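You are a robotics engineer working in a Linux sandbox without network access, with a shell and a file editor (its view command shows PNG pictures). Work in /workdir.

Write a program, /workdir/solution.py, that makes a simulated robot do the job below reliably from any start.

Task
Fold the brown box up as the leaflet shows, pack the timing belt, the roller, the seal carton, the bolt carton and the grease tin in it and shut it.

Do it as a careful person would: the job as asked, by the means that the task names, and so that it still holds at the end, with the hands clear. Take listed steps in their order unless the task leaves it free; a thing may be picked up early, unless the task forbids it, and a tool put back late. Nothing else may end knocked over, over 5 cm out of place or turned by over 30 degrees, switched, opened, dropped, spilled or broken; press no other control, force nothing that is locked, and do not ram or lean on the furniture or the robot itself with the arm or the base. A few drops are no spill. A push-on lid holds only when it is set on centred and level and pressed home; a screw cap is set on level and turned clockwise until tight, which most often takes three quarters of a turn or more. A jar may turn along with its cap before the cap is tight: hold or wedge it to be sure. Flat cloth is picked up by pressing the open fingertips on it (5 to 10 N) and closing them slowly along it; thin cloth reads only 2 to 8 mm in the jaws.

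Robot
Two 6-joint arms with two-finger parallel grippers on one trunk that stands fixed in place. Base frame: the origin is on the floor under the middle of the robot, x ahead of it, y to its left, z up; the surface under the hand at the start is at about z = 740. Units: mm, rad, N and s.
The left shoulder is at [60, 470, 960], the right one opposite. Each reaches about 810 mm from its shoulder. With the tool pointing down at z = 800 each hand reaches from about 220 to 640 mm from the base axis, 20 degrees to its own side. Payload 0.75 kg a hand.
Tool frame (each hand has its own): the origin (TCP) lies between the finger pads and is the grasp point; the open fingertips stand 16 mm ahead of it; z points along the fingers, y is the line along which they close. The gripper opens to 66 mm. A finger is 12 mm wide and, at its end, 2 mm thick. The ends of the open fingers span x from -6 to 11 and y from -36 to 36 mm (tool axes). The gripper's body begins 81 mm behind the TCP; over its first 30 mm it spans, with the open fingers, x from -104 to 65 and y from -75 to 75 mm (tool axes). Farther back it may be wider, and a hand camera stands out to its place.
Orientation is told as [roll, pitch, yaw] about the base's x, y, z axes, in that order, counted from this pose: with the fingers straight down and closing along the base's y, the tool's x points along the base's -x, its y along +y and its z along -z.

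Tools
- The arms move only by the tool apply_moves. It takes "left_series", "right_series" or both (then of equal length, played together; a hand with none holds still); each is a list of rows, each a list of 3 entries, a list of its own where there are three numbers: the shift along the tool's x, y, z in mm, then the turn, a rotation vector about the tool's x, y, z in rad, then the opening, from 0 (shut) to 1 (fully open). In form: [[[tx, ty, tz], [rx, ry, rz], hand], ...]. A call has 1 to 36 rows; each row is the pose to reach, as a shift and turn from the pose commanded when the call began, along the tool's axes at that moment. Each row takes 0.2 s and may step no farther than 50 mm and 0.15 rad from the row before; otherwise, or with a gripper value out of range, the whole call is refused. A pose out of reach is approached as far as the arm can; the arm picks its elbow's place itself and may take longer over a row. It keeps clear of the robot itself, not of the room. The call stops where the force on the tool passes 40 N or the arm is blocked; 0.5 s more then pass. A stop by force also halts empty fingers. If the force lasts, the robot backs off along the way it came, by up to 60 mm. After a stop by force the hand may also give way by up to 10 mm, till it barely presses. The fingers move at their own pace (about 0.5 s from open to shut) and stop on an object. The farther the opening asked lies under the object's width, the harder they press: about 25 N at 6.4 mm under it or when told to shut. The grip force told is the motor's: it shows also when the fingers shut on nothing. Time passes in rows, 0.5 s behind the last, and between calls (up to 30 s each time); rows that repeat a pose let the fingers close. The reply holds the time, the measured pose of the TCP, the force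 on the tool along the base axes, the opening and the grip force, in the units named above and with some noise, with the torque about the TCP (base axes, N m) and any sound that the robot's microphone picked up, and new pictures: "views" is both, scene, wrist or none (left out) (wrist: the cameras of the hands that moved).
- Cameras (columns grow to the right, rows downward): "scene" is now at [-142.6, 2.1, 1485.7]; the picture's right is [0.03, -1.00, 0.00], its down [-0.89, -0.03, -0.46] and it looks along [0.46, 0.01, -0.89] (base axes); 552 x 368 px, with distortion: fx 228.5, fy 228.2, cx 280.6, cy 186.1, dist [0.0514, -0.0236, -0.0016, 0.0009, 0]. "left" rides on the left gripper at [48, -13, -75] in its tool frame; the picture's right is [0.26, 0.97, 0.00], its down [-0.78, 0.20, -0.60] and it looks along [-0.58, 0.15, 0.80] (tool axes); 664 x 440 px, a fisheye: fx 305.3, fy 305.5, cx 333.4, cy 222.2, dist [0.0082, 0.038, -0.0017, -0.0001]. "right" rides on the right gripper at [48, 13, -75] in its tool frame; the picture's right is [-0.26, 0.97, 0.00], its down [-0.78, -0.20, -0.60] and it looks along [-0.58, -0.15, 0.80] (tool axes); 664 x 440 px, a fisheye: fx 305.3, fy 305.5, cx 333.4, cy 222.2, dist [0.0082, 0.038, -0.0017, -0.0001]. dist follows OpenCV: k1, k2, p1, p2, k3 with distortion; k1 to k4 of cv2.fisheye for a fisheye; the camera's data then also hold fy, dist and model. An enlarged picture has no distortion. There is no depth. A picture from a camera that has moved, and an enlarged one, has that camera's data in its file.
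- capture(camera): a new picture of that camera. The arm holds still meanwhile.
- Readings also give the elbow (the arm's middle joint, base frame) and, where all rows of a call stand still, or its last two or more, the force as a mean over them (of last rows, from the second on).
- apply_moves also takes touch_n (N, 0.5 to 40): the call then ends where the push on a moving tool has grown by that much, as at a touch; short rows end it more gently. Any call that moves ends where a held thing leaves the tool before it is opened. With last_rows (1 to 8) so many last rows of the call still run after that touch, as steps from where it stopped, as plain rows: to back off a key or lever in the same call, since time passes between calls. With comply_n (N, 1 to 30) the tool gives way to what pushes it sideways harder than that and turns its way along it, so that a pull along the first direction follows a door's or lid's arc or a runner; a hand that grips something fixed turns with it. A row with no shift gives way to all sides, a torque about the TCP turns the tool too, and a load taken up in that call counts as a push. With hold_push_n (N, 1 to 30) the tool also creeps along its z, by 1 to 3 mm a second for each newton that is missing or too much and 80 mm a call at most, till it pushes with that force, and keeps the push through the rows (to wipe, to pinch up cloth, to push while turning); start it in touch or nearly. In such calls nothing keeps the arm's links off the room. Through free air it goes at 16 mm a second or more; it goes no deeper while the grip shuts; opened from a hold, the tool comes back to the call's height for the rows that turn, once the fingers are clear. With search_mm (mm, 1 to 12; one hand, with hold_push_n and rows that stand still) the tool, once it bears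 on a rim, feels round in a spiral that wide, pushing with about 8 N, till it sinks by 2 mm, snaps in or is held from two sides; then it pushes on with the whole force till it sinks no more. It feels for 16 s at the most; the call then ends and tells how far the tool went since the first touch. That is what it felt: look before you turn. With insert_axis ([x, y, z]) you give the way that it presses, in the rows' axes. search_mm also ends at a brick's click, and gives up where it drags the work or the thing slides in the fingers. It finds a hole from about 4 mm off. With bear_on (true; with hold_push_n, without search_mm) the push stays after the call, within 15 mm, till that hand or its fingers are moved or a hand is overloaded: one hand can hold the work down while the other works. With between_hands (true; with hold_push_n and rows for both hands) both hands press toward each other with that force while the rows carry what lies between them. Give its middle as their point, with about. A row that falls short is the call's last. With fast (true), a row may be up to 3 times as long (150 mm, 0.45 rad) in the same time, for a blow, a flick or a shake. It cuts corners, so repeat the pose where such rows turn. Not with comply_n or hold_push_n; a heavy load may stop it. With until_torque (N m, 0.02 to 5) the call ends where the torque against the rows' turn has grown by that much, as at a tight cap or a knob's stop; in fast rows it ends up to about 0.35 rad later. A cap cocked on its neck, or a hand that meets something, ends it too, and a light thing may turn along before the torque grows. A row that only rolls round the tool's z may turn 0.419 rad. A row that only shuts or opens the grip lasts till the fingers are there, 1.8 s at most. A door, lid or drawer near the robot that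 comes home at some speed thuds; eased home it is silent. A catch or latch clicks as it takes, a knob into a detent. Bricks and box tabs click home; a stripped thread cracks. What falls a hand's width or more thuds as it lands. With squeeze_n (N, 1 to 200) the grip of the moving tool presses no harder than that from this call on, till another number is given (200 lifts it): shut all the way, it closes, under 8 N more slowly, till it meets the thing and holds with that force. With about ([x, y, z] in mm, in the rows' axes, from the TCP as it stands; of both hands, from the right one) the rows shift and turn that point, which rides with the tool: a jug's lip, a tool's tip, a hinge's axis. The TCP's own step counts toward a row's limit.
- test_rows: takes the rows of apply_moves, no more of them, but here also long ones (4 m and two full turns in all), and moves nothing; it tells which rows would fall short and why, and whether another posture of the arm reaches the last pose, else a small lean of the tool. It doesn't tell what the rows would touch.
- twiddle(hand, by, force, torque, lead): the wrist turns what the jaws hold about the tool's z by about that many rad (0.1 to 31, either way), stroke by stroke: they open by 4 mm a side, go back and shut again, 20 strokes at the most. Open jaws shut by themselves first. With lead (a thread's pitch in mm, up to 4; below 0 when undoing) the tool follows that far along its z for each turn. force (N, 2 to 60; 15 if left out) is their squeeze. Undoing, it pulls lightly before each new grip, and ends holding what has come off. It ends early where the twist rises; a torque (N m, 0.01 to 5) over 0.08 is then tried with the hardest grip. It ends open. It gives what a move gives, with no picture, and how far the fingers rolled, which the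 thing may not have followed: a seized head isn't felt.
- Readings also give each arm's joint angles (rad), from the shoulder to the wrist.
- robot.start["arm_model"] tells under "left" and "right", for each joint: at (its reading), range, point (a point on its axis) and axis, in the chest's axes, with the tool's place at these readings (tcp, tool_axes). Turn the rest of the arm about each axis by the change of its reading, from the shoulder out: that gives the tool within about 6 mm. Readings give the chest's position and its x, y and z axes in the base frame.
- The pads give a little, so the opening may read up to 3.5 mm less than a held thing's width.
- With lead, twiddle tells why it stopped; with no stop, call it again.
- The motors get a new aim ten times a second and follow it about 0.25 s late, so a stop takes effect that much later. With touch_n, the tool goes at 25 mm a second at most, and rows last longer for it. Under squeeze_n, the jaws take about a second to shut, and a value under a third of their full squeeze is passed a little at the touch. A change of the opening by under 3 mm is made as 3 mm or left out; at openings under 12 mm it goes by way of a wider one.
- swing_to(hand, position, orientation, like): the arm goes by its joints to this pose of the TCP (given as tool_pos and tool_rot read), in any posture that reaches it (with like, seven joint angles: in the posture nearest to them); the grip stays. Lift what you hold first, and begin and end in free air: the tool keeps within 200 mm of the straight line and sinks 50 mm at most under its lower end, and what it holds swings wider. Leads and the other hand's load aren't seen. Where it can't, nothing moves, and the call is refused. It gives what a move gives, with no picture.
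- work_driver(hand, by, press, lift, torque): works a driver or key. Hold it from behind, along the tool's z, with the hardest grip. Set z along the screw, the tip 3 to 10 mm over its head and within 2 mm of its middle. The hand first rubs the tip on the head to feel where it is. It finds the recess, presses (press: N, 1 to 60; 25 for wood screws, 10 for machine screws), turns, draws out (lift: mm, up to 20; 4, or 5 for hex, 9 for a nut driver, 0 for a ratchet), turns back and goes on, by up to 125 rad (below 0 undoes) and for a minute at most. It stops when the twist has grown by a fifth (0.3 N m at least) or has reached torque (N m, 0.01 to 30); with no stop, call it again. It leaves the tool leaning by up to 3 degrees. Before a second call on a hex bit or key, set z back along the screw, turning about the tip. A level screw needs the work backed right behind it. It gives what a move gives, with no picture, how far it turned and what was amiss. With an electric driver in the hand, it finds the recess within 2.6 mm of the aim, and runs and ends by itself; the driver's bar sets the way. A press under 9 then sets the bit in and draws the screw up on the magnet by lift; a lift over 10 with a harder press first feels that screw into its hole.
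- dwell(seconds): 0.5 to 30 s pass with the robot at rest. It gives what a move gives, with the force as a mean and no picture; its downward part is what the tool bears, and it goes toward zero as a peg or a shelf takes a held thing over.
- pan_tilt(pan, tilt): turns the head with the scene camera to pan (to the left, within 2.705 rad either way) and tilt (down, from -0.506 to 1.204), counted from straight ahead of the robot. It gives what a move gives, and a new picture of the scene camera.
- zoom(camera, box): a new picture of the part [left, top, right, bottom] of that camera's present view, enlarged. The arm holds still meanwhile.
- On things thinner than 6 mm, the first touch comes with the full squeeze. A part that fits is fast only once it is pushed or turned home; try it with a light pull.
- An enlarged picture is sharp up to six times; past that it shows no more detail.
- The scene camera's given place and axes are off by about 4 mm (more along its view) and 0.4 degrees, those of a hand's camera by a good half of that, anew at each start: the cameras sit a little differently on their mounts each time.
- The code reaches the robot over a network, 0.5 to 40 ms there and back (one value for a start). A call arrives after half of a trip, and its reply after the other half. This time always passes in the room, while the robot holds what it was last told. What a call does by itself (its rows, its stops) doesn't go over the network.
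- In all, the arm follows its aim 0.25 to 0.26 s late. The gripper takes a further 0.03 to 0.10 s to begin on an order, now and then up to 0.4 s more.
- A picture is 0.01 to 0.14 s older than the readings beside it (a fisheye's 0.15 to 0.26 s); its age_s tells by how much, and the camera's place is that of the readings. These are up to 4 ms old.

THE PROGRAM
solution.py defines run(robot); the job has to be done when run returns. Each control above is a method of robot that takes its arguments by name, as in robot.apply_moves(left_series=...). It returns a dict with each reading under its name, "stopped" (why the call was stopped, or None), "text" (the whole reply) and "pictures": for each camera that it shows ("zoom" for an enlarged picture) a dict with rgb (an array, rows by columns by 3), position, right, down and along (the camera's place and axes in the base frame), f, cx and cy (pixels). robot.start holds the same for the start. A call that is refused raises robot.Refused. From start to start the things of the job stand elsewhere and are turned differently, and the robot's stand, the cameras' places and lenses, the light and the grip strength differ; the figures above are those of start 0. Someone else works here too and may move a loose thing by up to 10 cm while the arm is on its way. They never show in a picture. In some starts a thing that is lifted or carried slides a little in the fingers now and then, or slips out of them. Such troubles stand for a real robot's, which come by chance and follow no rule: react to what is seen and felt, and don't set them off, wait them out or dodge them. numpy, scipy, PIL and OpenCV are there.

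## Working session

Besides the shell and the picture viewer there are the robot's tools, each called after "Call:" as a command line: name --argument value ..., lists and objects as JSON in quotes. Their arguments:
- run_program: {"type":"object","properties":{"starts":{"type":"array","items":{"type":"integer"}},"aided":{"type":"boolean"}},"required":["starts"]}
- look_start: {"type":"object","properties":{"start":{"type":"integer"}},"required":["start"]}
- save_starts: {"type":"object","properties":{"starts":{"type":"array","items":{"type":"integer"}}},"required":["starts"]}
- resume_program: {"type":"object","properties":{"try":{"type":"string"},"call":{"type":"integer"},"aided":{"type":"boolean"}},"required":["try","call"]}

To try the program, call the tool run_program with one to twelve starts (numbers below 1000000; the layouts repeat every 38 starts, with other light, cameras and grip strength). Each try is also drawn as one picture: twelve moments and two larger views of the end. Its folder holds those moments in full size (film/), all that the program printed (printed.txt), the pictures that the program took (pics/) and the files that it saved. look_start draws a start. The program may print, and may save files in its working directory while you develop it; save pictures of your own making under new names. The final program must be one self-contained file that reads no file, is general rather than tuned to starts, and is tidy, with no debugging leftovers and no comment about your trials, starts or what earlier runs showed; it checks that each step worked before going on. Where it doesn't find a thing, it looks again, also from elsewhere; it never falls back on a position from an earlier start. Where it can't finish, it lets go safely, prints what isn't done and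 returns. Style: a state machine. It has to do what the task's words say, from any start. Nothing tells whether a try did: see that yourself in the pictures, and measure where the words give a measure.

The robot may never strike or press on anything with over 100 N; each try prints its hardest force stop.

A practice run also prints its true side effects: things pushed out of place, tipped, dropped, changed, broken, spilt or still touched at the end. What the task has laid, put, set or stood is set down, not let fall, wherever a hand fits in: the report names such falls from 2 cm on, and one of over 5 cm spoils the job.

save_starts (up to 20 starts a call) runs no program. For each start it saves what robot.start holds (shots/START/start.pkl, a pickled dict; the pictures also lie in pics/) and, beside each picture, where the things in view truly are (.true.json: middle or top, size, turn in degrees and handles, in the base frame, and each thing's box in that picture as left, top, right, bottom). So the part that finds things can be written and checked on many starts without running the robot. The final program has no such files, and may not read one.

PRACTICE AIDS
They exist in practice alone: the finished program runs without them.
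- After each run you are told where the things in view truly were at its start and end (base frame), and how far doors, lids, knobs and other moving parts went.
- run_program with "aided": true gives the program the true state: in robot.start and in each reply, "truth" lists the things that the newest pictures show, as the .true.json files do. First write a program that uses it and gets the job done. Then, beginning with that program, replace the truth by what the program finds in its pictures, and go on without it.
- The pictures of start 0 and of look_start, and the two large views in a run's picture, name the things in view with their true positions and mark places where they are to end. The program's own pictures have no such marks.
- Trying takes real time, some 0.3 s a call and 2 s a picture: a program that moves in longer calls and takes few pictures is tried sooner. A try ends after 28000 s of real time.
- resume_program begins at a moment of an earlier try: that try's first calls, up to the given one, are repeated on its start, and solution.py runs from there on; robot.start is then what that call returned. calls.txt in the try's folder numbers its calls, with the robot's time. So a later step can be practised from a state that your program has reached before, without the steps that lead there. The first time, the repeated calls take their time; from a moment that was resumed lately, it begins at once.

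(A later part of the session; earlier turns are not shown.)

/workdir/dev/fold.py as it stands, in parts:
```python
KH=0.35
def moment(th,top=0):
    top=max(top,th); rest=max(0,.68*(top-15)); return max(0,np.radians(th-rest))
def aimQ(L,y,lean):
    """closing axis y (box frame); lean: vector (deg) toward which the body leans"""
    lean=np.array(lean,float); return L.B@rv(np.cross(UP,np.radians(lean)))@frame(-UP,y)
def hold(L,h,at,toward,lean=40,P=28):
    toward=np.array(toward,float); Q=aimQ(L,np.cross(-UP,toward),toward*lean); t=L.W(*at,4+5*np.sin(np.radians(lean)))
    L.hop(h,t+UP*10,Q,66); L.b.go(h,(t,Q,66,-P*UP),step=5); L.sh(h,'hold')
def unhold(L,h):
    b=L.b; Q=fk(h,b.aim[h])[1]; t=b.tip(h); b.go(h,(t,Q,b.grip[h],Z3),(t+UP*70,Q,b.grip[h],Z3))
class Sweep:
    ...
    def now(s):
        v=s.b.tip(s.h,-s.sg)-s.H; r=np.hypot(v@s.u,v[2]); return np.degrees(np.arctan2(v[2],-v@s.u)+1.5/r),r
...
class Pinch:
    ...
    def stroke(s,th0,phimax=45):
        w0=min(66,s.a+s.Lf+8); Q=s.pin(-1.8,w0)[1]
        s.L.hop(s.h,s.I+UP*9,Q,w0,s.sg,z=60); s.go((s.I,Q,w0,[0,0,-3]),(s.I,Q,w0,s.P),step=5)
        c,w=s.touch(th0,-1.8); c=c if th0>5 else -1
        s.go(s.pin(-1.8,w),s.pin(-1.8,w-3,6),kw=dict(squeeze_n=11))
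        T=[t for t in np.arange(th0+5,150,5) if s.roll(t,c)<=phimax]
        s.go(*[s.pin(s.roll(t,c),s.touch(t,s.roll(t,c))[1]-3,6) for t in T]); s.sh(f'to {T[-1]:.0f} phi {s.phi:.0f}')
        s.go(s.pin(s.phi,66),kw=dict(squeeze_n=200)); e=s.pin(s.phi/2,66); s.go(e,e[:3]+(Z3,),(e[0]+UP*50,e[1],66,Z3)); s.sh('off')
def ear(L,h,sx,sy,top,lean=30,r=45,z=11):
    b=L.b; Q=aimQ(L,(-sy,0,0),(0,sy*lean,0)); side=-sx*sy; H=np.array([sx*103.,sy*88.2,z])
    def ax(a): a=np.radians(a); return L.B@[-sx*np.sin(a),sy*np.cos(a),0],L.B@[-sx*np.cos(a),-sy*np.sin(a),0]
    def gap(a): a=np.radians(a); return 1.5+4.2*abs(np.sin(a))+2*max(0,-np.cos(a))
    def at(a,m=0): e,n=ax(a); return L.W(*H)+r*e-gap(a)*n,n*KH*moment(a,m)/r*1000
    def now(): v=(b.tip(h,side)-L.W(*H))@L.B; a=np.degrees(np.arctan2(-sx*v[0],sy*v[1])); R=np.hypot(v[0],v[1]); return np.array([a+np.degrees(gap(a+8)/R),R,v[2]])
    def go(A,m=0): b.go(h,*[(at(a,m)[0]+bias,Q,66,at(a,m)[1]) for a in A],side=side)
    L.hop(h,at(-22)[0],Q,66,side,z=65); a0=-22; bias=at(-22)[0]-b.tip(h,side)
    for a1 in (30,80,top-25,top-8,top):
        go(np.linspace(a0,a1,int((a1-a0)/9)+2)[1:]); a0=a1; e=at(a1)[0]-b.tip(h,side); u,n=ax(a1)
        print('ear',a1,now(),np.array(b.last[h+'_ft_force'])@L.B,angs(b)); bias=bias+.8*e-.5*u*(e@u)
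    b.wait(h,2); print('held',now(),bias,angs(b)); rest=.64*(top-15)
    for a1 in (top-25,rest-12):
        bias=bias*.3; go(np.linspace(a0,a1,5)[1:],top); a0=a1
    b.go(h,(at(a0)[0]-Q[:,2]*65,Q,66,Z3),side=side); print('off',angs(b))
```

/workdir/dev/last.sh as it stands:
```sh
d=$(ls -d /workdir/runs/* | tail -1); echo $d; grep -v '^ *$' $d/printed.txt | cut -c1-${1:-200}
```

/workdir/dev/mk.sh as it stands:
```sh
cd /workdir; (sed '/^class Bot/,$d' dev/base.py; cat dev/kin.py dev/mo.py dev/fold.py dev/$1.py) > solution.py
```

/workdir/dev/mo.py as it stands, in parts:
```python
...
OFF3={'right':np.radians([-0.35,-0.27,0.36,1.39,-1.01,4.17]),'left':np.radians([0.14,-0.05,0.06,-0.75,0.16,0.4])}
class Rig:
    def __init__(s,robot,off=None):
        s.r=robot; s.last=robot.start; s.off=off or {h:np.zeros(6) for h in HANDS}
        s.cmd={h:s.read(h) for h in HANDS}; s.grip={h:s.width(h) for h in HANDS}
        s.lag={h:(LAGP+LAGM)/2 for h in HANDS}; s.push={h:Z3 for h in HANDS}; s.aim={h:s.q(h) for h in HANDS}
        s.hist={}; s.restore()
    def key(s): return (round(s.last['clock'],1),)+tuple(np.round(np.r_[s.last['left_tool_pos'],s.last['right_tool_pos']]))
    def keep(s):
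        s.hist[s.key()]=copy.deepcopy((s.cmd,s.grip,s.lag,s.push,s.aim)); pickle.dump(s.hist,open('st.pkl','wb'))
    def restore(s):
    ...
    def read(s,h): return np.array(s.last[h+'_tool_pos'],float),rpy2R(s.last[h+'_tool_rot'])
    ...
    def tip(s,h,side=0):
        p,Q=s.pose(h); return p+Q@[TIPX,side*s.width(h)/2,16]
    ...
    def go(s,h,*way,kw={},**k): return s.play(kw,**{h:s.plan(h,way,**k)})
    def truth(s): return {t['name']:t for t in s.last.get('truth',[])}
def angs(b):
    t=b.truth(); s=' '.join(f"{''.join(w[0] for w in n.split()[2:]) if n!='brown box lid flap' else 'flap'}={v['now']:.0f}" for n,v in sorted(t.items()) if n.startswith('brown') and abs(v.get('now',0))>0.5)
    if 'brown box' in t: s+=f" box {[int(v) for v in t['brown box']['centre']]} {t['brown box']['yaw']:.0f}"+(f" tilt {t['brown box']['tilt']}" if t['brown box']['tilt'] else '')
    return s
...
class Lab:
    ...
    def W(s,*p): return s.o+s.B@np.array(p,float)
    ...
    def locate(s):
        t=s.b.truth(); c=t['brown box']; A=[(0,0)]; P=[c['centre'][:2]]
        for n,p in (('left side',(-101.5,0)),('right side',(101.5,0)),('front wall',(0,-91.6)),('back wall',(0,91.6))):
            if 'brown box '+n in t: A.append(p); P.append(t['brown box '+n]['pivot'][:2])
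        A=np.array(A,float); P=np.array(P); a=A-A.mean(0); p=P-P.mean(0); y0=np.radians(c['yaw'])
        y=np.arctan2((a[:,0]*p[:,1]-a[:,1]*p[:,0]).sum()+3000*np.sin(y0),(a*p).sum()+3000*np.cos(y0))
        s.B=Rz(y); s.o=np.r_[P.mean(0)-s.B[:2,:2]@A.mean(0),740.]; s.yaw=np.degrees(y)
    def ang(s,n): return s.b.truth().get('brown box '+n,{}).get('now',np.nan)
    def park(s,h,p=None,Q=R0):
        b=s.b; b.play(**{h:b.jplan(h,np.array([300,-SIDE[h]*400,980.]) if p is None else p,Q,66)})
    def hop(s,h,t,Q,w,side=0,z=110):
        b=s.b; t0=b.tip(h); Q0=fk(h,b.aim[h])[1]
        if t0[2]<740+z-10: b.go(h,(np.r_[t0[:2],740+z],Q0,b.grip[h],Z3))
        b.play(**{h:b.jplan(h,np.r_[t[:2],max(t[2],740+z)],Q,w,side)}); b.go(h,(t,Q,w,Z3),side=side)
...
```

Call:
resume_program --try "031_start3" --call 72 --aided true

```text
start 3: the program ran to its end; ended at 226 s after 52 calls; force stops 0; side effects: kit box is still touched; picture: runs/033_start3/film.png
truly, at the start (base frame, mm): brown box middle [471.0, -46.0, 741.0], turned -5.0 degrees; timing belt middle [647.0, -276.0, 753.0], turned -160.0 degrees; brown box inside top [471.0, -44.0, 743.0], turned -5.0 degrees; roller middle [495.0, -353.0, 753.0], turned -121.0 degrees; seal carton middle [696.0, 361.0, 751.0], turned 65.0 degrees; bolt carton middle [570.0, 406.0, 752.0], turned -100.0 degrees; grease tin middle [358.0, 323.0, 752.0], turned 149.0 degrees; brown box left front ear middle [336.0, -152.0, 741.0], turned to -0.0 degrees (shut 90.0, open 0.0); brown box left side middle [346.0, -35.0, 741.0], turned to 0.0 degrees (shut 90.0, open 0.0); brown box left back ear middle [355.0, 80.0, 741.0], turned to 0.0 degrees (shut 90.0, open 0.0); brown box left lid wing middle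 [375.0, 193.0, 741.0], turned to 0.0 degrees (shut 90.0, open 0.0); brown box front wall middle [461.0, -161.0, 741.0], turned to -0.0 degrees (shut 90.0, open 0.0); brown box wall top middle [459.0, -188.0, 741.0], turned to -0.0 degrees (shut 90.0, open 0.0); brown box inner wall middle [456.0, -215.0, 741.0], turned to 0.0 degrees (shut 90.0, open 0.0); brown box back wall middle [480.0, 70.0, 741.0], turned to -0.0 degrees (shut 90.0, open 0.0); brown box lid middle [490.0, 180.0, 741.0], turned to 0.0 degrees (shut 90.0, open 0.0)
truly, at the end (base frame, mm): brown box middle [401.0, -128.0, 741.0], turned 0.0 degrees; timing belt middle [647.0, -276.0, 753.0], turned -160.0 degrees; brown box inside top [401.0, -126.0, 743.0], turned 0.0 degrees; roller middle [495.0, -353.0, 753.0], turned -121.0 degrees; seal carton middle [696.0, 361.0, 751.0], turned 65.0 degrees; bolt carton middle [570.0, 406.0, 752.0], turned -100.0 degrees; grease tin middle [358.0, 323.0, 752.0], turned 149.0 degrees; brown box back wall middle [400.0, -12.0, 741.0], turned to 0.1 degrees (shut 90.0, open 0.0); brown box front wall middle [401.0, -244.0, 741.0], turned to 0.0 degrees (shut 90.0, open 0.0); brown box right back ear middle [487.0, -35.0, 774.0], turned to 80.4 degrees (shut 90.0, open 0.0); brown box left front ear middle [322.0, -220.0, 772.0], turned to 82.6 degrees (shut 90.0, open 0.0); brown box lid middle [400.0, 98.0, 742.0], turned to -0.1 degrees (shut 90.0, open 0.0); brown box left side middle [293.0, -128.0, 765.0], turned to 76.2 degrees (shut 90.0, open 0.0); brown box right front ear middle [486.0, -222.0, 775.0], turned to 76.8 degrees (shut 90.0, open 0.0); brown box right side middle [512.0, -128.0, 764.0], turned to 66.5 degrees (shut 90.0, open 0.0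); brown box wall top middle [401.0, -271.0, 742.0], turned to 0.2 degrees (shut 90.0, open 0.0)
truly, parts that move: brown box left front ear turns from 90 (shut) to 0 (open) degrees: -0 at the start, -8.1 to 146 on the way, 82.6 at the end; brown box left side turns from 90 (shut) to 0 (open) degrees: 0 at the start, 0 to 82 on the way, 76.2 at the end; brown box left back ear turns from 90 (shut) to 0 (open) degrees: 0 at the start, -8.1 to 156.2 on the way, 89.1 at the end; brown box left lid wing turns from 90 (shut) to 0 (open) degrees: 0 at the start, 0 to 0.3 on the way, 0.3 at the end; brown box front wall turns from 90 (shut) to 0 (open) degrees: -0 at the start, -0 to -0 on the way, 0 at the end; brown box wall top turns from 90 (shut) to 0 (open) degrees: -0 at the start, -0 to 0.2 on the way, 0.2 at the end; brown box inner wall turns from 90 (shut) to 0 (open) degrees: 0 at the start, 0 to 0.1 on the way, 0.1 at the end; brown box back wall turns from 90 (shut) to 0 (open) degrees: -0 at the start, -0 to 0.4 on the way, 0.1 at the end
41] 0
ear 117 [116.5  44.    3.5] [-5.   4.1  1. ] lbe=89 lfe=83 ls=76 rbe=113 rfe=77 rs=64 box [400, -128, 741] 0
ear 134 [137.6  37.5   2. ] [-5.9  3.4  0.9] lbe=89 lfe=83 ls=76 rbe=133 rfe=77 rs=60 box [400, -128, 741] 0
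ear 142 [148.9  32.3   0.2] [-3.8  3.   0.7] lbe=89 lfe=83 ls=76 rbe=144 rfe=77 rs=60 box [400, -128, 741] 0
held [150.2  31.4   0.1] [ 0.2  9.2 -5.9] lbe=89 lfe=83 ls=76 rbe=145 rfe=77 rs=59 box [401, -128, 741] 0
off lfe=83 ls=76 rbe=80 rfe=77 rs=66 box [401, -128, 741] 0
```

```bash
cd /workdir; sh dev/last.sh 150
```

```text
/workdir/runs/033_start3
restored 1.0 /workdir/runs/031_start3/st.pkl
ear 30 [34.3 41.2  1.6] [ 4.3  0.6 -1.6] lbe=-8 lfe=-8 ls=82 rbe=-7 rfe=36 rs=82 box [399, -128, 741] 0
ear 80 [94.9 47.2  1.2] [ 2.4 -0.  -2.4] lbe=-8 lfe=-8 ls=82 rbe=-7 rfe=96 rs=82 box [399, -128, 741] 0
ear 113 [115.3  43.2   2.7] [-3.4 -1.9  1.6] lbe=-8 lfe=-8 ls=82 rbe=-7 rfe=116 rs=81 box [399, -128, 741] 0
ear 130 [131.5  39.9   2. ] [-3.9 -1.1  1. ] lbe=-8 lfe=-8 ls=82 rbe=-7 rfe=130 rs=79 box [399, -128, 741] 0
ear 138 [138.9  38.8   1. ] [-3.9 -1.8  1.7] lbe=-8 lfe=-8 ls=82 rbe=-7 rfe=138 rs=79 box [399, -128, 741] 0
held [139.8  38.6   1.1] [  0.8 -13.   -6.3] lbe=-8 lfe=-8 ls=82 rbe=-7 rfe=138 rs=78 box [399, -129, 741] 0
off lbe=-8 lfe=-8 ls=82 rbe=-7 rfe=77 rs=78 box [399, -129, 741] 0
ear 30 [35.4 44.8  0.8] [-4.  -1.5  2.4] lbe=-8 lfe=34 ls=82 rbe=-7 rfe=77 rs=78 box [399, -129, 741] 0
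ear 80 [87.  41.7  1.5] [-2.8 -2.1  1.2] lbe=-8 lfe=89 ls=82 rbe=-7 rfe=77 rs=78 box [399, -129, 741] 0
ear 113 [123.1  38.2  -0.9] [-2.5 -2.   2.1] lbe=-8 lfe=127 ls=80 rbe=-7 rfe=77 rs=78 box [399, -129, 741] 0
ear 130 [139.1  38.7  -1.3] [-1.5 -2.5  1.2] lbe=-8 lfe=144 ls=80 rbe=-7 rfe=77 rs=78 box [399, -129, 741] 0
ear 138 [141.8  39.4  -1.4] [-2.2 -1.9  1.5] lbe=-8 lfe=146 ls=79 rbe=-7 rfe=77 rs=78 box [399, -129, 741] 0
held [141.8  40.   -1.3] [ 10.1 -14.8  -0.5] lbe=-8 lfe=146 ls=79 rbe=-7 rfe=77 rs=78 box [399, -129, 741] 0
off lbe=-8 lfe=83 ls=78 rbe=-7 rfe=77 rs=78 box [399, -129, 741] 0
hold r + [-36.8 -21.4   6.2] - [ 28.7 -20.6   5.7] F [-6.2 -7.3 32. ] w 65.6 0.1 lbe=-8 lfe=83 ls=78 rbe=-7 rfe=77 rs=78 box [400, -129, 741] 0
ear 30 [33.5 45.8  1.9] [-4.   2.8  2.2] lbe=34 lfe=83 ls=79 rfe=77 rs=78 box [400, -129, 741] 0
ear 80 [85.9 38.8  2.2] [-2.4  4.1  2.3] lbe=86 lfe=83 ls=80 rbe=-7 rfe=77 rs=78 box [400, -128, 741] 0
ear 117 [147.5  31.9  -1.6] [-2.3  3.8  1.3] lbe=148 lfe=83 ls=78 rfe=77 rs=78 box [400, -128, 741] 0
ear 134 [155.3  33.9  -1.3] [-1.1  4.   1.7] lbe=155 lfe=83 ls=77 rfe=77 rs=78 box [400, -128, 741] 0
ear 142 [155.3  34.9  -1.6] [-2.4  3.5  1.1] lbe=155 lfe=83 ls=77 rfe=77 rs=78 box [400, -128, 741] 0
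held [156.   35.2  -1.4] [25.8 21.7 -1. ] lbe=156 lfe=83 ls=77 rfe=77 rs=78 box [400, -128, 741] 0
off lbe=89 lfe=83 ls=76 rfe=77 rs=78 box [400, -128, 741] 0
ear 30 [45.5 44.3 -3.7] [ 5.7 -4.  -1.9] lfe=83 ls=76 rbe=46 rfe=77 rs=79 box [400, -128, 741] 0
ear 80 [89.9 49.7  4.8] [-2.2  3.5  0.3] lbe=89 lfe=83 ls=76 rbe=88 rfe=77 rs=69 box [400, -128, 741] 0
ear 117 [116.5  44.    3.5] [-5.   4.1  1. ] lbe=89 lfe=83 ls=76 rbe=113 rfe=77 rs=64 box [400, -128, 741] 0
ear 134 [137.6  37.5   2. ] [-5.9  3.4  0.9] lbe=89 lfe=83 ls=76 rbe=133 rfe=77 rs=60 box [400, -128, 741] 0
ear 142 [148.9  32.3   0.2] [-3.8  3.   0.7] lbe=89 lfe=83 ls=76 rbe=144 rfe=77 rs=60 box [400, -128, 741] 0
held [150.2  31.4   0.1] [ 0.2  9.2 -5.9] lbe=89 lfe=83 ls=76 rbe=145 rfe=77 rs=59 box [401, -128, 741] 0
off lfe=83 ls=76 rbe=80 rfe=77 rs=66 box [401, -128, 741] 0
```

```bash
cd /workdir; python - <<'E'
s=open('/workdir/dev/fold.py').read()
s=s.replace("def ear(L,h,sx,sy,top,lean=30,r=45,z=11):","def ear(L,h,sx,sy,top,lean=30,r=45,z=17):")
s=s.replace("return L.W(*H)+r*e-gap(a)*n,n*KH*moment(a,m)/r*1000","return L.W(*H)+r*e-gap(a)*n-UP*np.interp(a,[40,140],[0,4]),n*.13*moment(a,m)/r*1000")
s=s.replace("for a1 in (30,80,top-25,top-8,top):","for a1 in (30,70,top-38,top-18,top-6,top):")
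s=s.replace("print('ear',a1,now(),np.array(b.last[h+'_ft_force'])@L.B,angs(b)); bias=bias+.8*e-.5*u*(e@u)","a1>=top-6 and print('ear',a1,now(),np.array(b.last[h+'_ft_force'])@L.B,angs(b)); bias=bias+.8*e-.5*u*(e@u)")
s=s.replace("print('held',now(),bias,angs(b)); rest","rest")
s+='''
def chain(A,r):
    """mid-plane point r along the inner wall and the wall's direction, in (Y, z)"""
    a=np.radians(np.cumsum(A)); e=np.c_[-np.cos(a),np.sin(a)]; return np.array([-91.6,1.5])+np.array([48.1,6.7,r])@e,np.degrees(a[2])
def front(L,h,X=0):
    b=L.b; th=L.ang('wall top')+L.ang('inner wall'); bias=np.zeros(3)
    def pose(A,lean,w,c,F,extra=0):
        E,a=chain(A,45.9); t=np.radians(a); n=np.array([np.sin(t),np.cos(t)]); f=np.radians(max(a,90+23-lean) if a<100 else a)
        p=E-1.5*n-c*np.array([-np.cos(f),np.sin(f)])-np.array([np.interp(a,[150,200],[2,0]),0]); p[1]=max(p[1],3)
        return L.W(X,*p)+bias,aimQ(L,(0,1,0),(0,-lean,0)),w,L.B@np.r_[0,F*n+[extra,0]]
    def go(*S):
        b.go(h,*[pose(*e) for e in S],side=1,step=8,turn=.06); e=pose(*S[-1])[0]-bias-b.tip(h,1)
        print(S[-1][0],'err',e@L.B,'F',np.array(b.last[h+'_ft_force'])@L.B,'w',b.last[h+'_grip_width'],angs(b)); return e
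    A0=(0,th/2,th/2); t,Q,w,F=pose(A0,46,0,9,0); L.hop(h,t-L.B[:,1]*12,Q,0,1,z=60)
    go((A0,46,0,9,0,2))
    bias+=.7*go(((10,th/2+3,th/2+3),46,0,9,1,2),((25,th/2+6,th/2+5),46,0,11,2,2))
    bias+=.7*go(((45,22,20),44,0,16,3,0),((60,26,23),42,0,18,3,0))
    go(((70,29,26),40,66,18,4,0))
    bias+=.7*go(((80,32,28),38,66,18,4,0),((88,35,30),35,60,18,4,1))
    go(((90,47,43),28,42,18,5,2))
    go(((90,58,54),17,35,18,5,3),((90,70,65),7,28,18,5,5))
    go(((90,80,77),0,18,18,3,7),((90,90,90),-5,5,18,0,5))
    go(((90,90,90),-5,0,18,0,8))
'''
open('/workdir/dev/fold.py','w').write(s)
E
cat > dev/e23.py <<'E'
def run(robot):
    L=Lab(robot); b=L.b; W=L.W; L.locate()
    for sx in (1,-1): ear(L,'right',sx,-1,140,lean=27)
    unhold(L,'left'); L.park('left'); L.locate()
    hold(L,'right',(0,-20),(0,-1,0),lean=25)
    for sx in (-1,1): ear(L,'left',sx,1,142,lean=35)
    L.park('left'); unhold(L,'right'); L.locate()
    for k in range(2): Pinch(L,'right','inner wall',(-15,-143),(0,1,0),49.3,a=9).stroke(L.ang('wall top')+L.ang('inner wall'),40)
    L.park('right'); hold(L,'left',(0,55),(0,1,0)); L.locate(); print('clock',b.last['clock'])
    front(L,'right')
    print(' '*2000)
E
sh dev/mk.sh e23
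```

```text
(no output)
```

Call:
resume_program --try "031_start3" --call 72 --aided true

```text
start 3: the program crashed; ended at 294 s after 76 calls; force stops 0; side effects: kit box right back ear is still touched; kit box left back ear is still touched; picture: runs/034_start3/film.png
truly, at the start (base frame, mm): brown box middle [471.0, -46.0, 741.0], turned -5.0 degrees; timing belt middle [647.0, -276.0, 753.0], turned -160.0 degrees; brown box inside top [471.0, -44.0, 743.0], turned -5.0 degrees; roller middle [495.0, -353.0, 753.0], turned -121.0 degrees; seal carton middle [696.0, 361.0, 751.0], turned 65.0 degrees; bolt carton middle [570.0, 406.0, 752.0], turned -100.0 degrees; grease tin middle [358.0, 323.0, 752.0], turned 149.0 degrees; brown box left front ear middle [336.0, -152.0, 741.0], turned to -0.0 degrees (shut 90.0, open 0.0); brown box left side middle [346.0, -35.0, 741.0], turned to 0.0 degrees (shut 90.0, open 0.0); brown box left back ear middle [355.0, 80.0, 741.0], turned to 0.0 degrees (shut 90.0, open 0.0); brown box left lid wing middle [375.0, 193.0, 741.0], turned to 0.0 degrees (shut 90.0, open 0.0); brown box front wall middle [461.0, -161.0, 741.0], turned to -0.0 degrees (shut 90.0, open 0.0); brown box wall top middle [459.0, -188.0, 741.0], turned to -0.0 degrees (shut 90.0, open 0.0); brown box inner wall middle [456.0, -215.0, 741.0], turned to 0.0 degrees (shut 90.0, open 0.0); brown box back wall middle [480.0, 70.0, 741.0], turned to -0.0 degrees (shut 90.0, open 0.0); brown box lid middle [490.0, 180.0, 741.0], turned to 0.0 degrees (shut 90.0, open 0.0)
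truly, at the end (base frame, mm): brown box middle [401.0, -125.0, 741.0], turned 0.0 degrees; timing belt middle [647.0, -276.0, 753.0], turned -160.0 degrees; brown box inside top [401.0, -124.0, 743.0], turned 0.0 degrees; roller middle [495.0, -353.0, 753.0], turned -121.0 degrees; seal carton middle [696.0, 361.0, 751.0], turned 65.0 degrees; grease tin middle [358.0, 323.0, 752.0], turned 149.0 degrees; brown box back wall middle [401.0, -9.0, 741.0], turned to 0.2 degrees (shut 90.0, open 0.0); brown box right back ear middle [478.0, -31.0, 767.0], turned to 78.3 degrees (shut 90.0, open 0.0); brown box left back ear middle [321.0, -33.0, 770.0], turned to 80.7 degrees (shut 90.0, open 0.0); brown box right side middle [505.0, -125.0, 766.0], turned to 85.7 degrees (shut 90.0, open 0.0); brown box left side middle [295.0, -126.0, 765.0], turned to 78.7 degrees (shut 90.0, open 0.0); brown box lid middle [401.0, 101.0, 742.0], turned to -0.1 degrees (shut 90.0, open 0.0); brown box left front ear middle [324.0, -218.0, 771.0], turned to 81.1 degrees (shut 90.0, open 0.0); brown box right front ear middle [477.0, -219.0, 768.0], turned to 77.6 degrees (shut 90.0, open 0.0); brown box front wall middle [402.0, -241.0, 742.0], turned to -0.0 degrees (shut 90.0, open 0.0); brown box wall top middle [402.0, -268.0, 742.0], turned to 6.2 degrees (shut 90.0, open 0.0)
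truly, parts that move: brown box left front ear turns from 90 (shut) to 0 (open) degrees: -0 at the start, -8.1 to 144.9 on the way, 81.1 at the end; brown box left side turns from 90 (shut) to 0 (open) degrees: 0 at the start, 0 to 84.7 on the way, 78.7 at the end; brown box left back ear turns from 90 (shut) to 0 (open) degrees: 0 at the start, -8.1 to 144.3 on the way, 80.7 at the end; brown box left lid wing turns from 90 (shut) to 0 (open) degrees: 0 at the start, 0 to 0.3 on the way, 0.3 at the end; brown box front wall turns from 90 (shut) to 0 (open) degrees: -0 at the start, -0.2 to -0 on the way, -0 at the end; brown box wall top turns from 90 (shut) to 0 (open) degrees: -0 at the start, -0 to 22.7 on the way, 6.2 at the end; brown box inner wall turns from 90 (shut) to 0 (open) degrees: 0 at the start, 0 to 36.9 on the way, 12.8 at the end; brown box back wall turns from 90 (shut) to 0 (open) degrees: -0 at the start, -0 to 0.4 on the way, 0.2 at the end
=81 ls=78 rbe=-7 rfe=78 rs=78 box [399, -129, 741] 0
hold r + [-36.4 -21.2   6.1] - [ 29.  -20.7   5.7] F [-6.3 -6.6 33.5] w 65.4 0.0 lbe=-8 lfe=81 ls=78 rbe=-7 rfe=78 rs=78 box [399, -129, 741] 0
ear 136 [140.2  42.5  -4.8] [-1.   2.6  1.9] lbe=140 lfe=81 ls=80 rbe=-7 rfe=78 rs=78 box [400, -128, 741] 0
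ear 142 [143.5  42.1  -4.7] [-2.2  3.5  2.3] lbe=143 lfe=81 ls=78 rbe=-7 rfe=78 rs=78 box [400, -128, 741] 0
off lbe=81 lfe=81 ls=75 rfe=78 rs=78 box [400, -128, 741] 0
ear 136 [137.2  41.3  -3.4] [-4.9  4.3  2. ] lbe=81 lfe=81 ls=75 rbe=138 rfe=78 rs=80 box [400, -128, 741] 0
ear 142 [143.6  40.9  -3.8] [-4.7  4.7  1.7] lbe=81 lfe=81 ls=75 rbe=144 rfe=78 rs=80 box [400, -128, 741] 0
off lfe=81 ls=75 rbe=81 rfe=78 rs=78 box [400, -128, 741] 0
pinch inner wall 0.3 1
to 45 phi 37 in [-0.  -2.   1.7] F [-3.7 -4.7 27.2] w 53.5 8.8 iw=25 lbe=81 lfe=81 ls=75 rbe=81 rfe=78 rs=78 wt=23 box [400, -127, 741] 0
off in [ 1.1  0.3 51.7] F [ 0.1 -0.6 -2.7] w 65.6 0.2 iw=6 lbe=81 lfe=81 ls=75 rbe=81 rfe=78 rs=78 wt=6 box [401, -126, 742] 0
pinch inner wall 0.3 1
to 57 phi 37 in [ 0.7 -1.8  1.7] F [-3.5 -4.2 26.4] w 50.5 8.0 iw=37 lbe=81 lfe=81 ls=75 rbe=81 rfe=78 rs=78 wt=22 box [401, -126, 741] 0
off in [ 0.6  1.4 51.3] F [-0.4 -0.1 -2.4] w 65.8 0.1 iw=13 lbe=81 lfe=81 ls=75 rbe=81 rfe=78 rs=78 wt=6 box [401, -125, 742] 0
hold l + [29.3 53.6 12.6] - [-29.1  54.3  11.7] F [-4.8  6.7 32.4] w 58.4 0.1 lbe=81 lfe=81 ls=79 rbe=78 rfe=78 rs=86 wt=6 box [401, -125, 741] 0
clock 293.9
Traceback (most recent call last):
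  File "solution.py", line 304, in run
    front(L,'right')
    ~~~~~^^^^^^^^^^^
  File "solution.py", line 285, in front
    A0=(0,th/2,th/2); t,Q,w,F=pose(A0,46,0,9,0); L.hop(h,t-L.B[:,1]*12,Q,0,1,z=60)
                                                 ~~~~~^^^^^^^^^^^^^^^^^^^^^^^^^^^^
  File "solution.py", line 167, in hop
    b.play(**{h:b.jplan(h,np.r_[t[:2],max(t[2],740+z)],Q,w,side)}); b.go(h,(t,Q,w,Z3),side=side)
                ~~~~~~~^^^^^^^^^^^^^^^^^^^^^^^^^^^^^^^^^^^^^^^^^
  File "solution.py", line 105, in jplan
    q0=s.aim[h]; p=t-Q@[TIPX,side*w/2,16]; q1=best_ik(h,p,Q,q0); assert q1 is not None,(h,t)
                                                                        ^^^^^^^^^^^^^^
AssertionError: ('right', array([nan, nan, nan]))
```

```bash
cd /workdir; sh dev/last.sh 170
```

```text
/workdir/runs/034_start3
restored 1.0 /workdir/runs/031_start3/st.pkl
ear 134 [134.7  43.2  -3.6] [-3.5 -2.3  1.5] lbe=-8 lfe=-8 ls=82 rbe=-7 rfe=134 rs=79 box [399, -128, 741] 0
ear 140 [139.8  43.2  -3.3] [-3.8 -2.2  1.8] lbe=-8 lfe=-8 ls=82 rbe=-7 rfe=138 rs=78 box [399, -128, 741] 0
off lbe=-8 lfe=-8 ls=82 rbe=-7 rfe=78 rs=78 box [399, -129, 741] 0
ear 134 [135.6  44.1  -4. ] [-1.4 -1.6  1.1] lbe=-8 lfe=139 ls=80 rbe=-7 rfe=78 rs=78 box [399, -129, 741] 0
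ear 140 [141.4  44.   -4.2] [ 1.1 -0.5  1. ] lbe=-8 lfe=145 ls=79 rbe=-7 rfe=78 rs=78 box [399, -129, 741] 0
off lbe=-8 lfe=81 ls=78 rbe=-7 rfe=78 rs=78 box [399, -129, 741] 0
hold r + [-36.4 -21.2   6.1] - [ 29.  -20.7   5.7] F [-6.3 -6.6 33.5] w 65.4 0.0 lbe=-8 lfe=81 ls=78 rbe=-7 rfe=78 rs=78 box [399, -129, 741] 0
ear 136 [140.2  42.5  -4.8] [-1.   2.6  1.9] lbe=140 lfe=81 ls=80 rbe=-7 rfe=78 rs=78 box [400, -128, 741] 0
ear 142 [143.5  42.1  -4.7] [-2.2  3.5  2.3] lbe=143 lfe=81 ls=78 rbe=-7 rfe=78 rs=78 box [400, -128, 741] 0
off lbe=81 lfe=81 ls=75 rfe=78 rs=78 box [400, -128, 741] 0
ear 136 [137.2  41.3  -3.4] [-4.9  4.3  2. ] lbe=81 lfe=81 ls=75 rbe=138 rfe=78 rs=80 box [400, -128, 741] 0
ear 142 [143.6  40.9  -3.8] [-4.7  4.7  1.7] lbe=81 lfe=81 ls=75 rbe=144 rfe=78 rs=80 box [400, -128, 741] 0
off lfe=81 ls=75 rbe=81 rfe=78 rs=78 box [400, -128, 741] 0
pinch inner wall 0.3 1
to 45 phi 37 in [-0.  -2.   1.7] F [-3.7 -4.7 27.2] w 53.5 8.8 iw=25 lbe=81 lfe=81 ls=75 rbe=81 rfe=78 rs=78 wt=23 box [400, -127, 741] 0
off in [ 1.1  0.3 51.7] F [ 0.1 -0.6 -2.7] w 65.6 0.2 iw=6 lbe=81 lfe=81 ls=75 rbe=81 rfe=78 rs=78 wt=6 box [401, -126, 742] 0
pinch inner wall 0.3 1
to 57 phi 37 in [ 0.7 -1.8  1.7] F [-3.5 -4.2 26.4] w 50.5 8.0 iw=37 lbe=81 lfe=81 ls=75 rbe=81 rfe=78 rs=78 wt=22 box [401, -126, 741] 0
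off in [ 0.6  1.4 51.3] F [-0.4 -0.1 -2.4] w 65.8 0.1 iw=13 lbe=81 lfe=81 ls=75 rbe=81 rfe=78 rs=78 wt=6 box [401, -125, 742] 0
hold l + [29.3 53.6 12.6] - [-29.1  54.3  11.7] F [-4.8  6.7 32.4] w 58.4 0.1 lbe=81 lfe=81 ls=79 rbe=78 rfe=78 rs=86 wt=6 box [401, -125, 741] 0
clock 293.9
Traceback (most recent call last):
  File "solution.py", line 304, in run
    front(L,'right')
    ~~~~~^^^^^^^^^^^
  File "solution.py", line 285, in front
    A0=(0,th/2,th/2); t,Q,w,F=pose(A0,46,0,9,0); L.hop(h,t-L.B[:,1]*12,Q,0,1,z=60)
                                                 ~~~~~^^^^^^^^^^^^^^^^^^^^^^^^^^^^
  File "solution.py", line 167, in hop
    b.play(**{h:b.jplan(h,np.r_[t[:2],max(t[2],740+z)],Q,w,side)}); b.go(h,(t,Q,w,Z3),side=side)
                ~~~~~~~^^^^^^^^^^^^^^^^^^^^^^^^^^^^^^^^^^^^^^^^^
  File "solution.py", line 105, in jplan
    q0=s.aim[h]; p=t-Q@[TIPX,side*w/2,16]; q1=best_ik(h,p,Q,q0); assert q1 is not None,(h,t)
                                                                        ^^^^^^^^^^^^^^
AssertionError: ('right', array([nan, nan, nan]))
```

```bash
cd /workdir; tail -7 runs/034_start3/calls.txt; python - <<'E'
s=open('/workdir/dev/mo.py').read()
s=s.replace("    def truth(s): return {t['name']:t for t in s.last.get('truth',[])}","    def truth(s): d={t['name']:t for t in s.last.get('truth',[])}; SEEN.update(d); return d")
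s=s.replace("class Rig:","SEEN={}\nclass Rig:")
s=s.replace("def ang(s,n): return s.b.truth().get('brown box '+n,{}).get('now',np.nan)","def ang(s,n,d=0): s.b.truth(); return SEEN.get('brown box '+n,{}).get('now',d)")
s=s.replace("def angs(b):\n    t=b.truth();","LASTA={}\ndef angs(b):\n    t=b.truth(); t={n:v for n,v in t.items() if n=='brown box' or abs(v.get('now',0)-LASTA.get(n,-99))>1.5}; LASTA.update({n:v.get('now',0) for n,v in t.items()});")
s=s.replace(" and abs(v.get('now',0))>0.5)"," and 'now' in v)")
open('/workdir/dev/mo.py','w').write(s)
s=open('/workdir/dev/fold.py').read()
s=s.replace("def hold(L,h,at,toward,lean=40,P=28):","def hold(L,h,at,toward,lean=40,P=28,w=66):").replace("L.hop(h,t+UP*10,Q,66); L.b.go(h,(t,Q,66,-P*UP),step=5)","L.hop(h,t+UP*10,Q,w); L.b.go(h,(t,Q,w,-P*UP),step=5)")
s=s.replace("th=L.ang('wall top')+L.ang('inner wall')","th=L.ang('wall top',6)+L.ang('inner wall',13)")
open('/workdir/dev/fold.py','w').write(s)
E
cat > dev/e24.py <<'E'
def run(robot):
    L=Lab(robot); b=L.b; W=L.W; L.locate()
    hold(L,'left',(0,20),(0,1,0),35,w=45); L.locate(); print('clock',b.last['clock'])
    front(L,'right')
    print(' '*2000)
E
sh dev/mk.sh e24
```

```text
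142 277.9 s apply_moves
143 279.2 s apply_moves
144 281.9 s apply_moves
145 285.1 s apply_moves
146 291.0 s apply_moves
147 292.3 s apply_moves
148 293.9 s apply_moves
```

Call:
resume_program --try "034_start3" --call 145 --aided true

```text
start 3: the program ran to its end; ended at 314 s after 14 calls; force stops 3, the hardest at 43 N; side effects: kit box inner is still touched; picture: runs/035_start3/film.png
truly, at the start (base frame, mm): brown box middle [471.0, -46.0, 741.0], turned -5.0 degrees; timing belt middle [647.0, -276.0, 753.0], turned -160.0 degrees; brown box inside top [471.0, -44.0, 743.0], turned -5.0 degrees; roller middle [495.0, -353.0, 753.0], turned -121.0 degrees; seal carton middle [696.0, 361.0, 751.0], turned 65.0 degrees; bolt carton middle [570.0, 406.0, 752.0], turned -100.0 degrees; grease tin middle [358.0, 323.0, 752.0], turned 149.0 degrees; brown box left front ear middle [336.0, -152.0, 741.0], turned to -0.0 degrees (shut 90.0, open 0.0); brown box left side middle [346.0, -35.0, 741.0], turned to 0.0 degrees (shut 90.0, open 0.0); brown box left back ear middle [355.0, 80.0, 741.0], turned to 0.0 degrees (shut 90.0, open 0.0); brown box left lid wing middle [375.0, 193.0, 741.0], turned to 0.0 degrees (shut 90.0, open 0.0); brown box front wall middle [461.0, -161.0, 741.0], turned to -0.0 degrees (shut 90.0, open 0.0); brown box wall top middle [459.0, -188.0, 741.0], turned to -0.0 degrees (shut 90.0, open 0.0); brown box inner wall middle [456.0, -215.0, 741.0], turned to 0.0 degrees (shut 90.0, open 0.0); brown box back wall middle [480.0, 70.0, 741.0], turned to -0.0 degrees (shut 90.0, open 0.0); brown box lid middle [490.0, 180.0, 741.0], turned to 0.0 degrees (shut 90.0, open 0.0)
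truly, at the end (base frame, mm): brown box middle [410.0, -115.0, 741.0], turned 1.0 degrees; timing belt middle [647.0, -276.0, 753.0], turned -160.0 degrees; brown box inside top [410.0, -113.0, 743.0], turned 1.0 degrees; roller middle [495.0, -353.0, 753.0], turned -121.0 degrees; seal carton middle [696.0, 361.0, 751.0], turned 65.0 degrees; bolt carton middle [570.0, 406.0, 752.0], turned -100.0 degrees; grease tin middle [358.0, 323.0, 752.0], turned 149.0 degrees; brown box inner wall middle [411.0, -190.0, 793.0], turned to 44.8 degrees (shut 90.0, open 0.0); brown box wall top middle [412.0, -216.0, 791.0], turned to 58.9 degrees (shut 90.0, open 0.0); brown box front wall middle [412.0, -212.0, 765.0], turned to 75.7 degrees (shut 90.0, open 0.0); brown box right front ear middle [486.0, -204.0, 768.0], turned to 87.3 degrees (shut 90.0, open 0.0); brown box back wall middle [409.0, 1.0, 742.0], turned to 0.0 degrees (shut 90.0, open 0.0); brown box left back ear middle [332.0, -23.0, 768.0], turned to 81.0 degrees (shut 90.0, open 0.0); brown box right back ear middle [487.0, -21.0, 768.0], turned to 80.3 degrees (shut 90.0, open 0.0); brown box right side middle [514.0, -114.0, 766.0], turned to 83.9 degrees (shut 90.0, open 0.0); brown box left side middle [306.0, -116.0, 766.0], turned to 83.9 degrees (shut 90.0, open 0.0)
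truly, parts that move: brown box left front ear turns from 90 (shut) to 0 (open) degrees: -0 at the start, -8.1 to 144.9 on the way, 87.3 at the end; brown box left side turns from 90 (shut) to 0 (open) degrees: 0 at the start, 0 to 84.7 on the way, 83.9 at the end; brown box left back ear turns from 90 (shut) to 0 (open) degrees: 0 at the start, -8.1 to 144.3 on the way, 81 at the end; brown box left lid wing turns from 90 (shut) to 0 (open) degrees: 0 at the start, 0 to 0.3 on the way, 0.3 at the end; brown box front wall turns from 90 (shut) to 0 (open) degrees: -0 at the start, -0.2 to 96.4 on the way, 75.7 at the end; brown box wall top turns from 90 (shut) to 0 (open) degrees: -0 at the start, -0 to 58.9 on the way, 58.9 at the end; brown box inner wall turns from 90 (shut) to 0 (open) degrees: 0 at the start, 0 to 44.8 on the way, 44.8 at the end; brown box back wall turns from 90 (shut) to 0 (open) degrees: -0 at the start, -0 to 0.4 on the way, 0 at the end
dings are from after the stop); the commanded pose is now the measured one
(90, 90, 90) err [ -7.2 -26.5 -37.8] F [1.5 1.7 5.6] w 21.6 fw=91 iw=35 lfe=108 ls=79 rfe=108 rs=79 wt=45 box [408, -115, 741] 1
   NOTE stopped in row 6 (right hand): the force on the tool passed its limit at 40 N (the readings are from after the stop); the commanded pose is now the measured one
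(90, 90, 90) err [-10.  -14.  -33.6] F [0.7 0.3 3.9] w 0.0 fw=76 iw=45 lfe=87 ls=84 rfe=87 rs=84 wt=59 box [410, -115, 741] 1
```

```bash
cd /workdir; sh dev/last.sh 170
```

```text
/workdir/runs/035_start3
restored 0.0 /workdir/runs/034_start3/st.pkl
hold l + [21.4 20.   6.8] - [-23.6  20.2   6.8] F [-3.6  7.  34.1] w 45.0 0.0 bw=0 fw=0 iw=13 lbe=81 lfe=81 ls=75 rbe=81 rfe=78 rs=78 wt=6 box [401, -125, 741] 0
clock 293.7
(0, 9.5, 9.5) err [-2.1 -2.1 -1.1] F [-1.8 -4.7  3. ] w 0.0  box [401, -126, 741] 0
(25, 15.5, 14.5) err [-1.1 -4.9 -1.9] F [ 4.2 -1.5 -4.4] w 0.0 fw=20 iw=26 wt=17 box [401, -126, 741] 0
(60, 26, 23) err [ 1.2  0.8 -0.5] F [ 0.1 -2.  -1.4] w 0.0 fw=62 rfe=81 box [401, -126, 741] 0
(70, 29, 26) err [ 1.6 -2.4 -1.2] F [-1.2 -2.4  4.5] w 66.0 fw=79 iw=23 lfe=86 rfe=86 wt=15 box [401, -126, 741] 0
(88, 35, 30) err [1.4 2.5 1.3] F [-3.9 -4.8  5.1] w 59.4 fw=95 iw=32 lfe=111 rfe=111 wt=20 box [401, -126, 741] 0
(90, 47, 43) err [ 0.7  4.4 -3.6] F [-14.1 -15.7  23.3] w 42.2 fw=96 iw=35 lfe=117 rfe=123 rs=76 wt=37 box [401, -126, 741] 0
   NOTE stopped in row 3 (right hand): the force on the tool passed its limit at 43 N (the readings are from after the stop); the commanded pose is now the measured one
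(90, 70, 65) err [ -2.2  -3.  -28.6] F [-0.3 -0.8  4.5] w 39.4 iw=32 lfe=115 rfe=114 box [404, -123, 741] 1
   NOTE stopped in row 8 (right hand): the force on the tool passed its limit at 42 N (the readings are from after the stop); the commanded pose is now the measured one
(90, 90, 90) err [ -7.2 -26.5 -37.8] F [1.5 1.7 5.6] w 21.6 fw=91 iw=35 lfe=108 ls=79 rfe=108 rs=79 wt=45 box [408, -115, 741] 1
   NOTE stopped in row 6 (right hand): the force on the tool passed its limit at 40 N (the readings are from after the stop); the commanded pose is now the measured one
(90, 90, 90) err [-10.  -14.  -33.6] F [0.7 0.3 3.9] w 0.0 fw=76 iw=45 lfe=87 ls=84 rfe=87 rs=84 wt=59 box [410, -115, 741] 1
```

```bash
cd /workdir; python - <<'E'
s=open('/workdir/dev/fold.py').read()
i=s.index("    go(((70,29,26)")
s=s[:i]+'''    go(((64,29,26),40,66,18,3,0))
    bias+=.7*go(((70,34,30),38,66,18,3,0),((75,40,36),35,66,18,3,0))
    go(((78,52,48),28,60,18,4,0))
    go(((80,62,58),17,48,18,5,0))
    go(((83,72,68),10,36,18,5,0))
    go(((86,80,77),3,22,18,3,2))
    go(((90,90,90),-3,5,18,0,3))
    go(((90,90,90),-5,0,18,0,6))
'''
open('/workdir/dev/fold.py','w').write(s)
E
sh dev/mk.sh e24
```

```text
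(no output)
```

Call:
resume_program --try "034_start3" --call 145 --aided true

```text
start 3: the program ran to its end; ended at 318 s after 16 calls; force stops 5, the hardest at 45 N; side effects: kit box inner is still touched; picture: runs/036_start3/film.png
truly, at the start (base frame, mm): brown box middle [471.0, -46.0, 741.0], turned -5.0 degrees; timing belt middle [647.0, -276.0, 753.0], turned -160.0 degrees; brown box inside top [471.0, -44.0, 743.0], turned -5.0 degrees; roller middle [495.0, -353.0, 753.0], turned -121.0 degrees; seal carton middle [696.0, 361.0, 751.0], turned 65.0 degrees; bolt carton middle [570.0, 406.0, 752.0], turned -100.0 degrees; grease tin middle [358.0, 323.0, 752.0], turned 149.0 degrees; brown box left front ear middle [336.0, -152.0, 741.0], turned to -0.0 degrees (shut 90.0, open 0.0); brown box left side middle [346.0, -35.0, 741.0], turned to 0.0 degrees (shut 90.0, open 0.0); brown box left back ear middle [355.0, 80.0, 741.0], turned to 0.0 degrees (shut 90.0, open 0.0); brown box left lid wing middle [375.0, 193.0, 741.0], turned to 0.0 degrees (shut 90.0, open 0.0); brown box front wall middle [461.0, -161.0, 741.0], turned to -0.0 degrees (shut 90.0, open 0.0); brown box wall top middle [459.0, -188.0, 741.0], turned to -0.0 degrees (shut 90.0, open 0.0); brown box inner wall middle [456.0, -215.0, 741.0], turned to 0.0 degrees (shut 90.0, open 0.0); brown box back wall middle [480.0, 70.0, 741.0], turned to -0.0 degrees (shut 90.0, open 0.0); brown box lid middle [490.0, 180.0, 741.0], turned to 0.0 degrees (shut 90.0, open 0.0)
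truly, at the end (base frame, mm): brown box middle [414.0, -120.0, 741.0], turned 0.0 degrees; timing belt middle [647.0, -276.0, 753.0], turned -160.0 degrees; brown box inside top [414.0, -118.0, 743.0], turned 0.0 degrees; roller middle [495.0, -353.0, 753.0], turned -121.0 degrees; seal carton middle [696.0, 361.0, 751.0], turned 65.0 degrees; bolt carton middle [570.0, 406.0, 752.0], turned -100.0 degrees; grease tin middle [358.0, 323.0, 752.0], turned 149.0 degrees; brown box wall top middle [414.0, -209.0, 789.0], turned to 93.7 degrees (shut 90.0, open 0.0); brown box inner wall middle [414.0, -185.0, 779.0], turned to 23.5 degrees (shut 90.0, open 0.0); brown box front wall middle [414.0, -212.0, 766.0], turned to 88.3 degrees (shut 90.0, open 0.0); brown box right front ear middle [486.0, -208.0, 766.0], turned to 89.5 degrees (shut 90.0, open 0.0); brown box back wall middle [414.0, -4.0, 742.0], turned to -0.0 degrees (shut 90.0, open 0.0); brown box right back ear middle [489.0, -27.0, 766.0], turned to 80.3 degrees (shut 90.0, open 0.0); brown box left back ear middle [339.0, -27.0, 766.0], turned to 81.1 degrees (shut 90.0, open 0.0); brown box right side middle [516.0, -120.0, 766.0], turned to 89.6 degrees (shut 90.0, open 0.0); brown box left side middle [312.0, -119.0, 766.0], turned to 89.6 degrees (shut 90.0, open 0.0)
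truly, parts that move: brown box left front ear turns from 90 (shut) to 0 (open) degrees: -0 at the start, -0 to 116.3 on the way, 89.5 at the end; brown box left side turns from 90 (shut) to 0 (open) degrees: 0 at the start, 0 to 89.6 on the way, 89.6 at the end; brown box left back ear turns from 90 (shut) to 0 (open) degrees: 0 at the start, 0 to 81.3 on the way, 81.1 at the end; brown box left lid wing turns from 90 (shut) to 0 (open) degrees: 0 at the start, 0 to 0.3 on the way, 0.3 at the end; brown box front wall turns from 90 (shut) to 0 (open) degrees: -0 at the start, -0 to 95.7 on the way, 88.3 at the end; brown box wall top turns from 90 (shut) to 0 (open) degrees: -0 at the start, -0 to 93.7 on the way, 93.7 at the end; brown box inner wall turns from 90 (shut) to 0 (open) degrees: 0 at the start, 0 to 32.5 on the way, 23.5 at the end; brown box back wall turns from 90 (shut) to 0 (open) degrees: -0 at the start, -0 to 0.1 on the way, -0 at the end
 after the stop) (hand on the other arm); the commanded pose is now the measured one
(90, 90, 90) err [-10.  -14.8 -32.3] F [-3.3 -2.8  9. ] w 5.8 fw=90 iw=20 lfe=112 ls=86 rfe=110 wt=71 box [411, -119, 741] 0
   NOTE stopped in row 5 (right hand): the force on the tool passed its limit at 40 N (the readings are from after the stop); the commanded pose is now the measured one
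(90, 90, 90) err [-12.3 -12.5 -25.5] F [1.4 2.2 1.7] w 0.0 fw=88 iw=24 lfe=90 rfe=90 rs=90 wt=94 box [414, -120, 741] 0
```

```bash
cd /workdir; sh dev/last.sh 170
```

```text
/workdir/runs/036_start3
restored 0.0 /workdir/runs/034_start3/st.pkl
hold l + [21.4 20.   6.8] - [-23.6  20.2   6.8] F [-3.6  7.  34.1] w 45.0 0.0 bw=0 fw=0 lbe=81 lfe=81 ls=75 rbe=81 rfe=78 rs=78 wt=6 box [401, -125, 741] 0
clock 293.7
(0, 9.5, 9.5) err [-2.1 -2.2 -0.7] F [-1.6 -4.3  2.2] w 0.0 iw=13 box [401, -126, 741] 0
(25, 15.5, 14.5) err [-1.3 -4.9 -2. ] F [ 4.1 -1.2 -4.4] w 0.0 fw=21 iw=26 wt=17 box [401, -126, 741] 0
(60, 26, 23) err [ 1.5  0.4 -0.4] F [ 0.3 -1.9 -1.5] w 0.0 fw=62 rfe=81 box [401, -126, 741] 0
(64, 29, 26) err [ 1.8 -0.8  1. ] F [ 0.3 -2.   1.8] w 65.8 fw=74 iw=22 lfe=84 rfe=85 wt=14 box [401, -126, 741] 0
(75, 40, 36) err [ 1.   1.4 -0. ] F [-3.9 -3.   5.4] w 66.0 fw=92 lfe=95 rfe=95 wt=16 box [401, -126, 741] 0
(78, 52, 48) err [ 0.3 -0.3 -3.6] F [-9.1 -7.6 17.9] w 61.0 fw=96 iw=32 lfe=113 rfe=119 wt=36 box [401, -126, 741] 0
   NOTE stopped in row 4 (right hand): the force on the tool passed its limit at 45 N (the readings are from after the stop); the commanded pose is now the measured one
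(80, 62, 58) err [ -1.    1.  -15.8] F [-0.6 -1.   5.3] w 47.8 iw=30 lfe=116 rfe=117 wt=37 box [403, -125, 741] 0
   NOTE stopped in row 4 (right hand): the force on the tool passed its limit at 42 N (the readings are from after the stop); the commanded pose is now the measured one
(83, 72, 68) err [ -7.6  -5.2 -24.6] F [0.6 0.4 4.4] w 35.6 ls=77 rfe=115 wt=43 box [409, -120, 741] 0
   NOTE stopped in row 5 (right hand): the force on the tool passed its limit at 42 N (the readings are from after the stop); the commanded pose is now the measured one
(86, 80, 77) err [ -8.7 -11.1 -31.7] F [1.1 0.2 5.6] w 21.8 wt=45 box [410, -119, 741] 0
   NOTE stopped in row 6 (right hand): the force on the tool passed its limit at 40 N (the readings are from after the stop) (hand on the other arm); the commanded pose i
(90, 90, 90) err [-10.  -14.8 -32.3] F [-3.3 -2.8  9. ] w 5.8 fw=90 iw=20 lfe=112 ls=86 rfe=110 wt=71 box [411, -119, 741] 0
   NOTE stopped in row 5 (right hand): the force on the tool passed its limit at 40 N (the readings are from after the stop); the commanded pose is now the measured one
(90, 90, 90) err [-12.3 -12.5 -25.5] F [1.4 2.2 1.7] w 0.0 fw=88 iw=24 lfe=90 rfe=90 rs=90 wt=94 box [414, -120, 741] 0
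```

```bash
cd /workdir; python - <<'E'
s=open('/workdir/dev/fold.py').read()
i=s.index("    bias+=.7*go(((10,th/2+3")
s=s[:i]+'''    bias+=.7*go(((10,th/2+3,th/2+3),46,0,8,1,2),((24,15,22),46,0,8,2,2))
    bias+=.7*go(((45,17,24),44,20,8,3,0),((60,20,25),42,50,8,3,0))
    bias+=.7*go(((70,26,27),40,66,8,3,0))
    bias+=.7*go(((75,36,33),35,66,8,3,0))
    go(((78,50,44),28,66,8,4,0))
    go(((80,64,54),17,58,8,5,0))
    go(((83,75,63),10,44,9,5,0))
    go(((86,84,73),5,27,10,4,2))
    go(((90,90,90),0,5,12,0,3))
    go(((90,90,90),-3,0,12,0,6))
'''
s=s.replace("""b.go(h,*[pose(*e) for e in S],side=1,step=8,turn=.06);""","""assert b.go(h,*[pose(*e) for e in S],side=1,step=8,turn=.06) or print(angs(b));""")
open('/workdir/dev/fold.py','w').write(s)
E
sed -i "s/(0,20),(0,1,0),35,w=45/(0,45),(0,1,0),40,w=8/" dev/e24.py; sh dev/mk.sh e24
```

```text
(no output)
```

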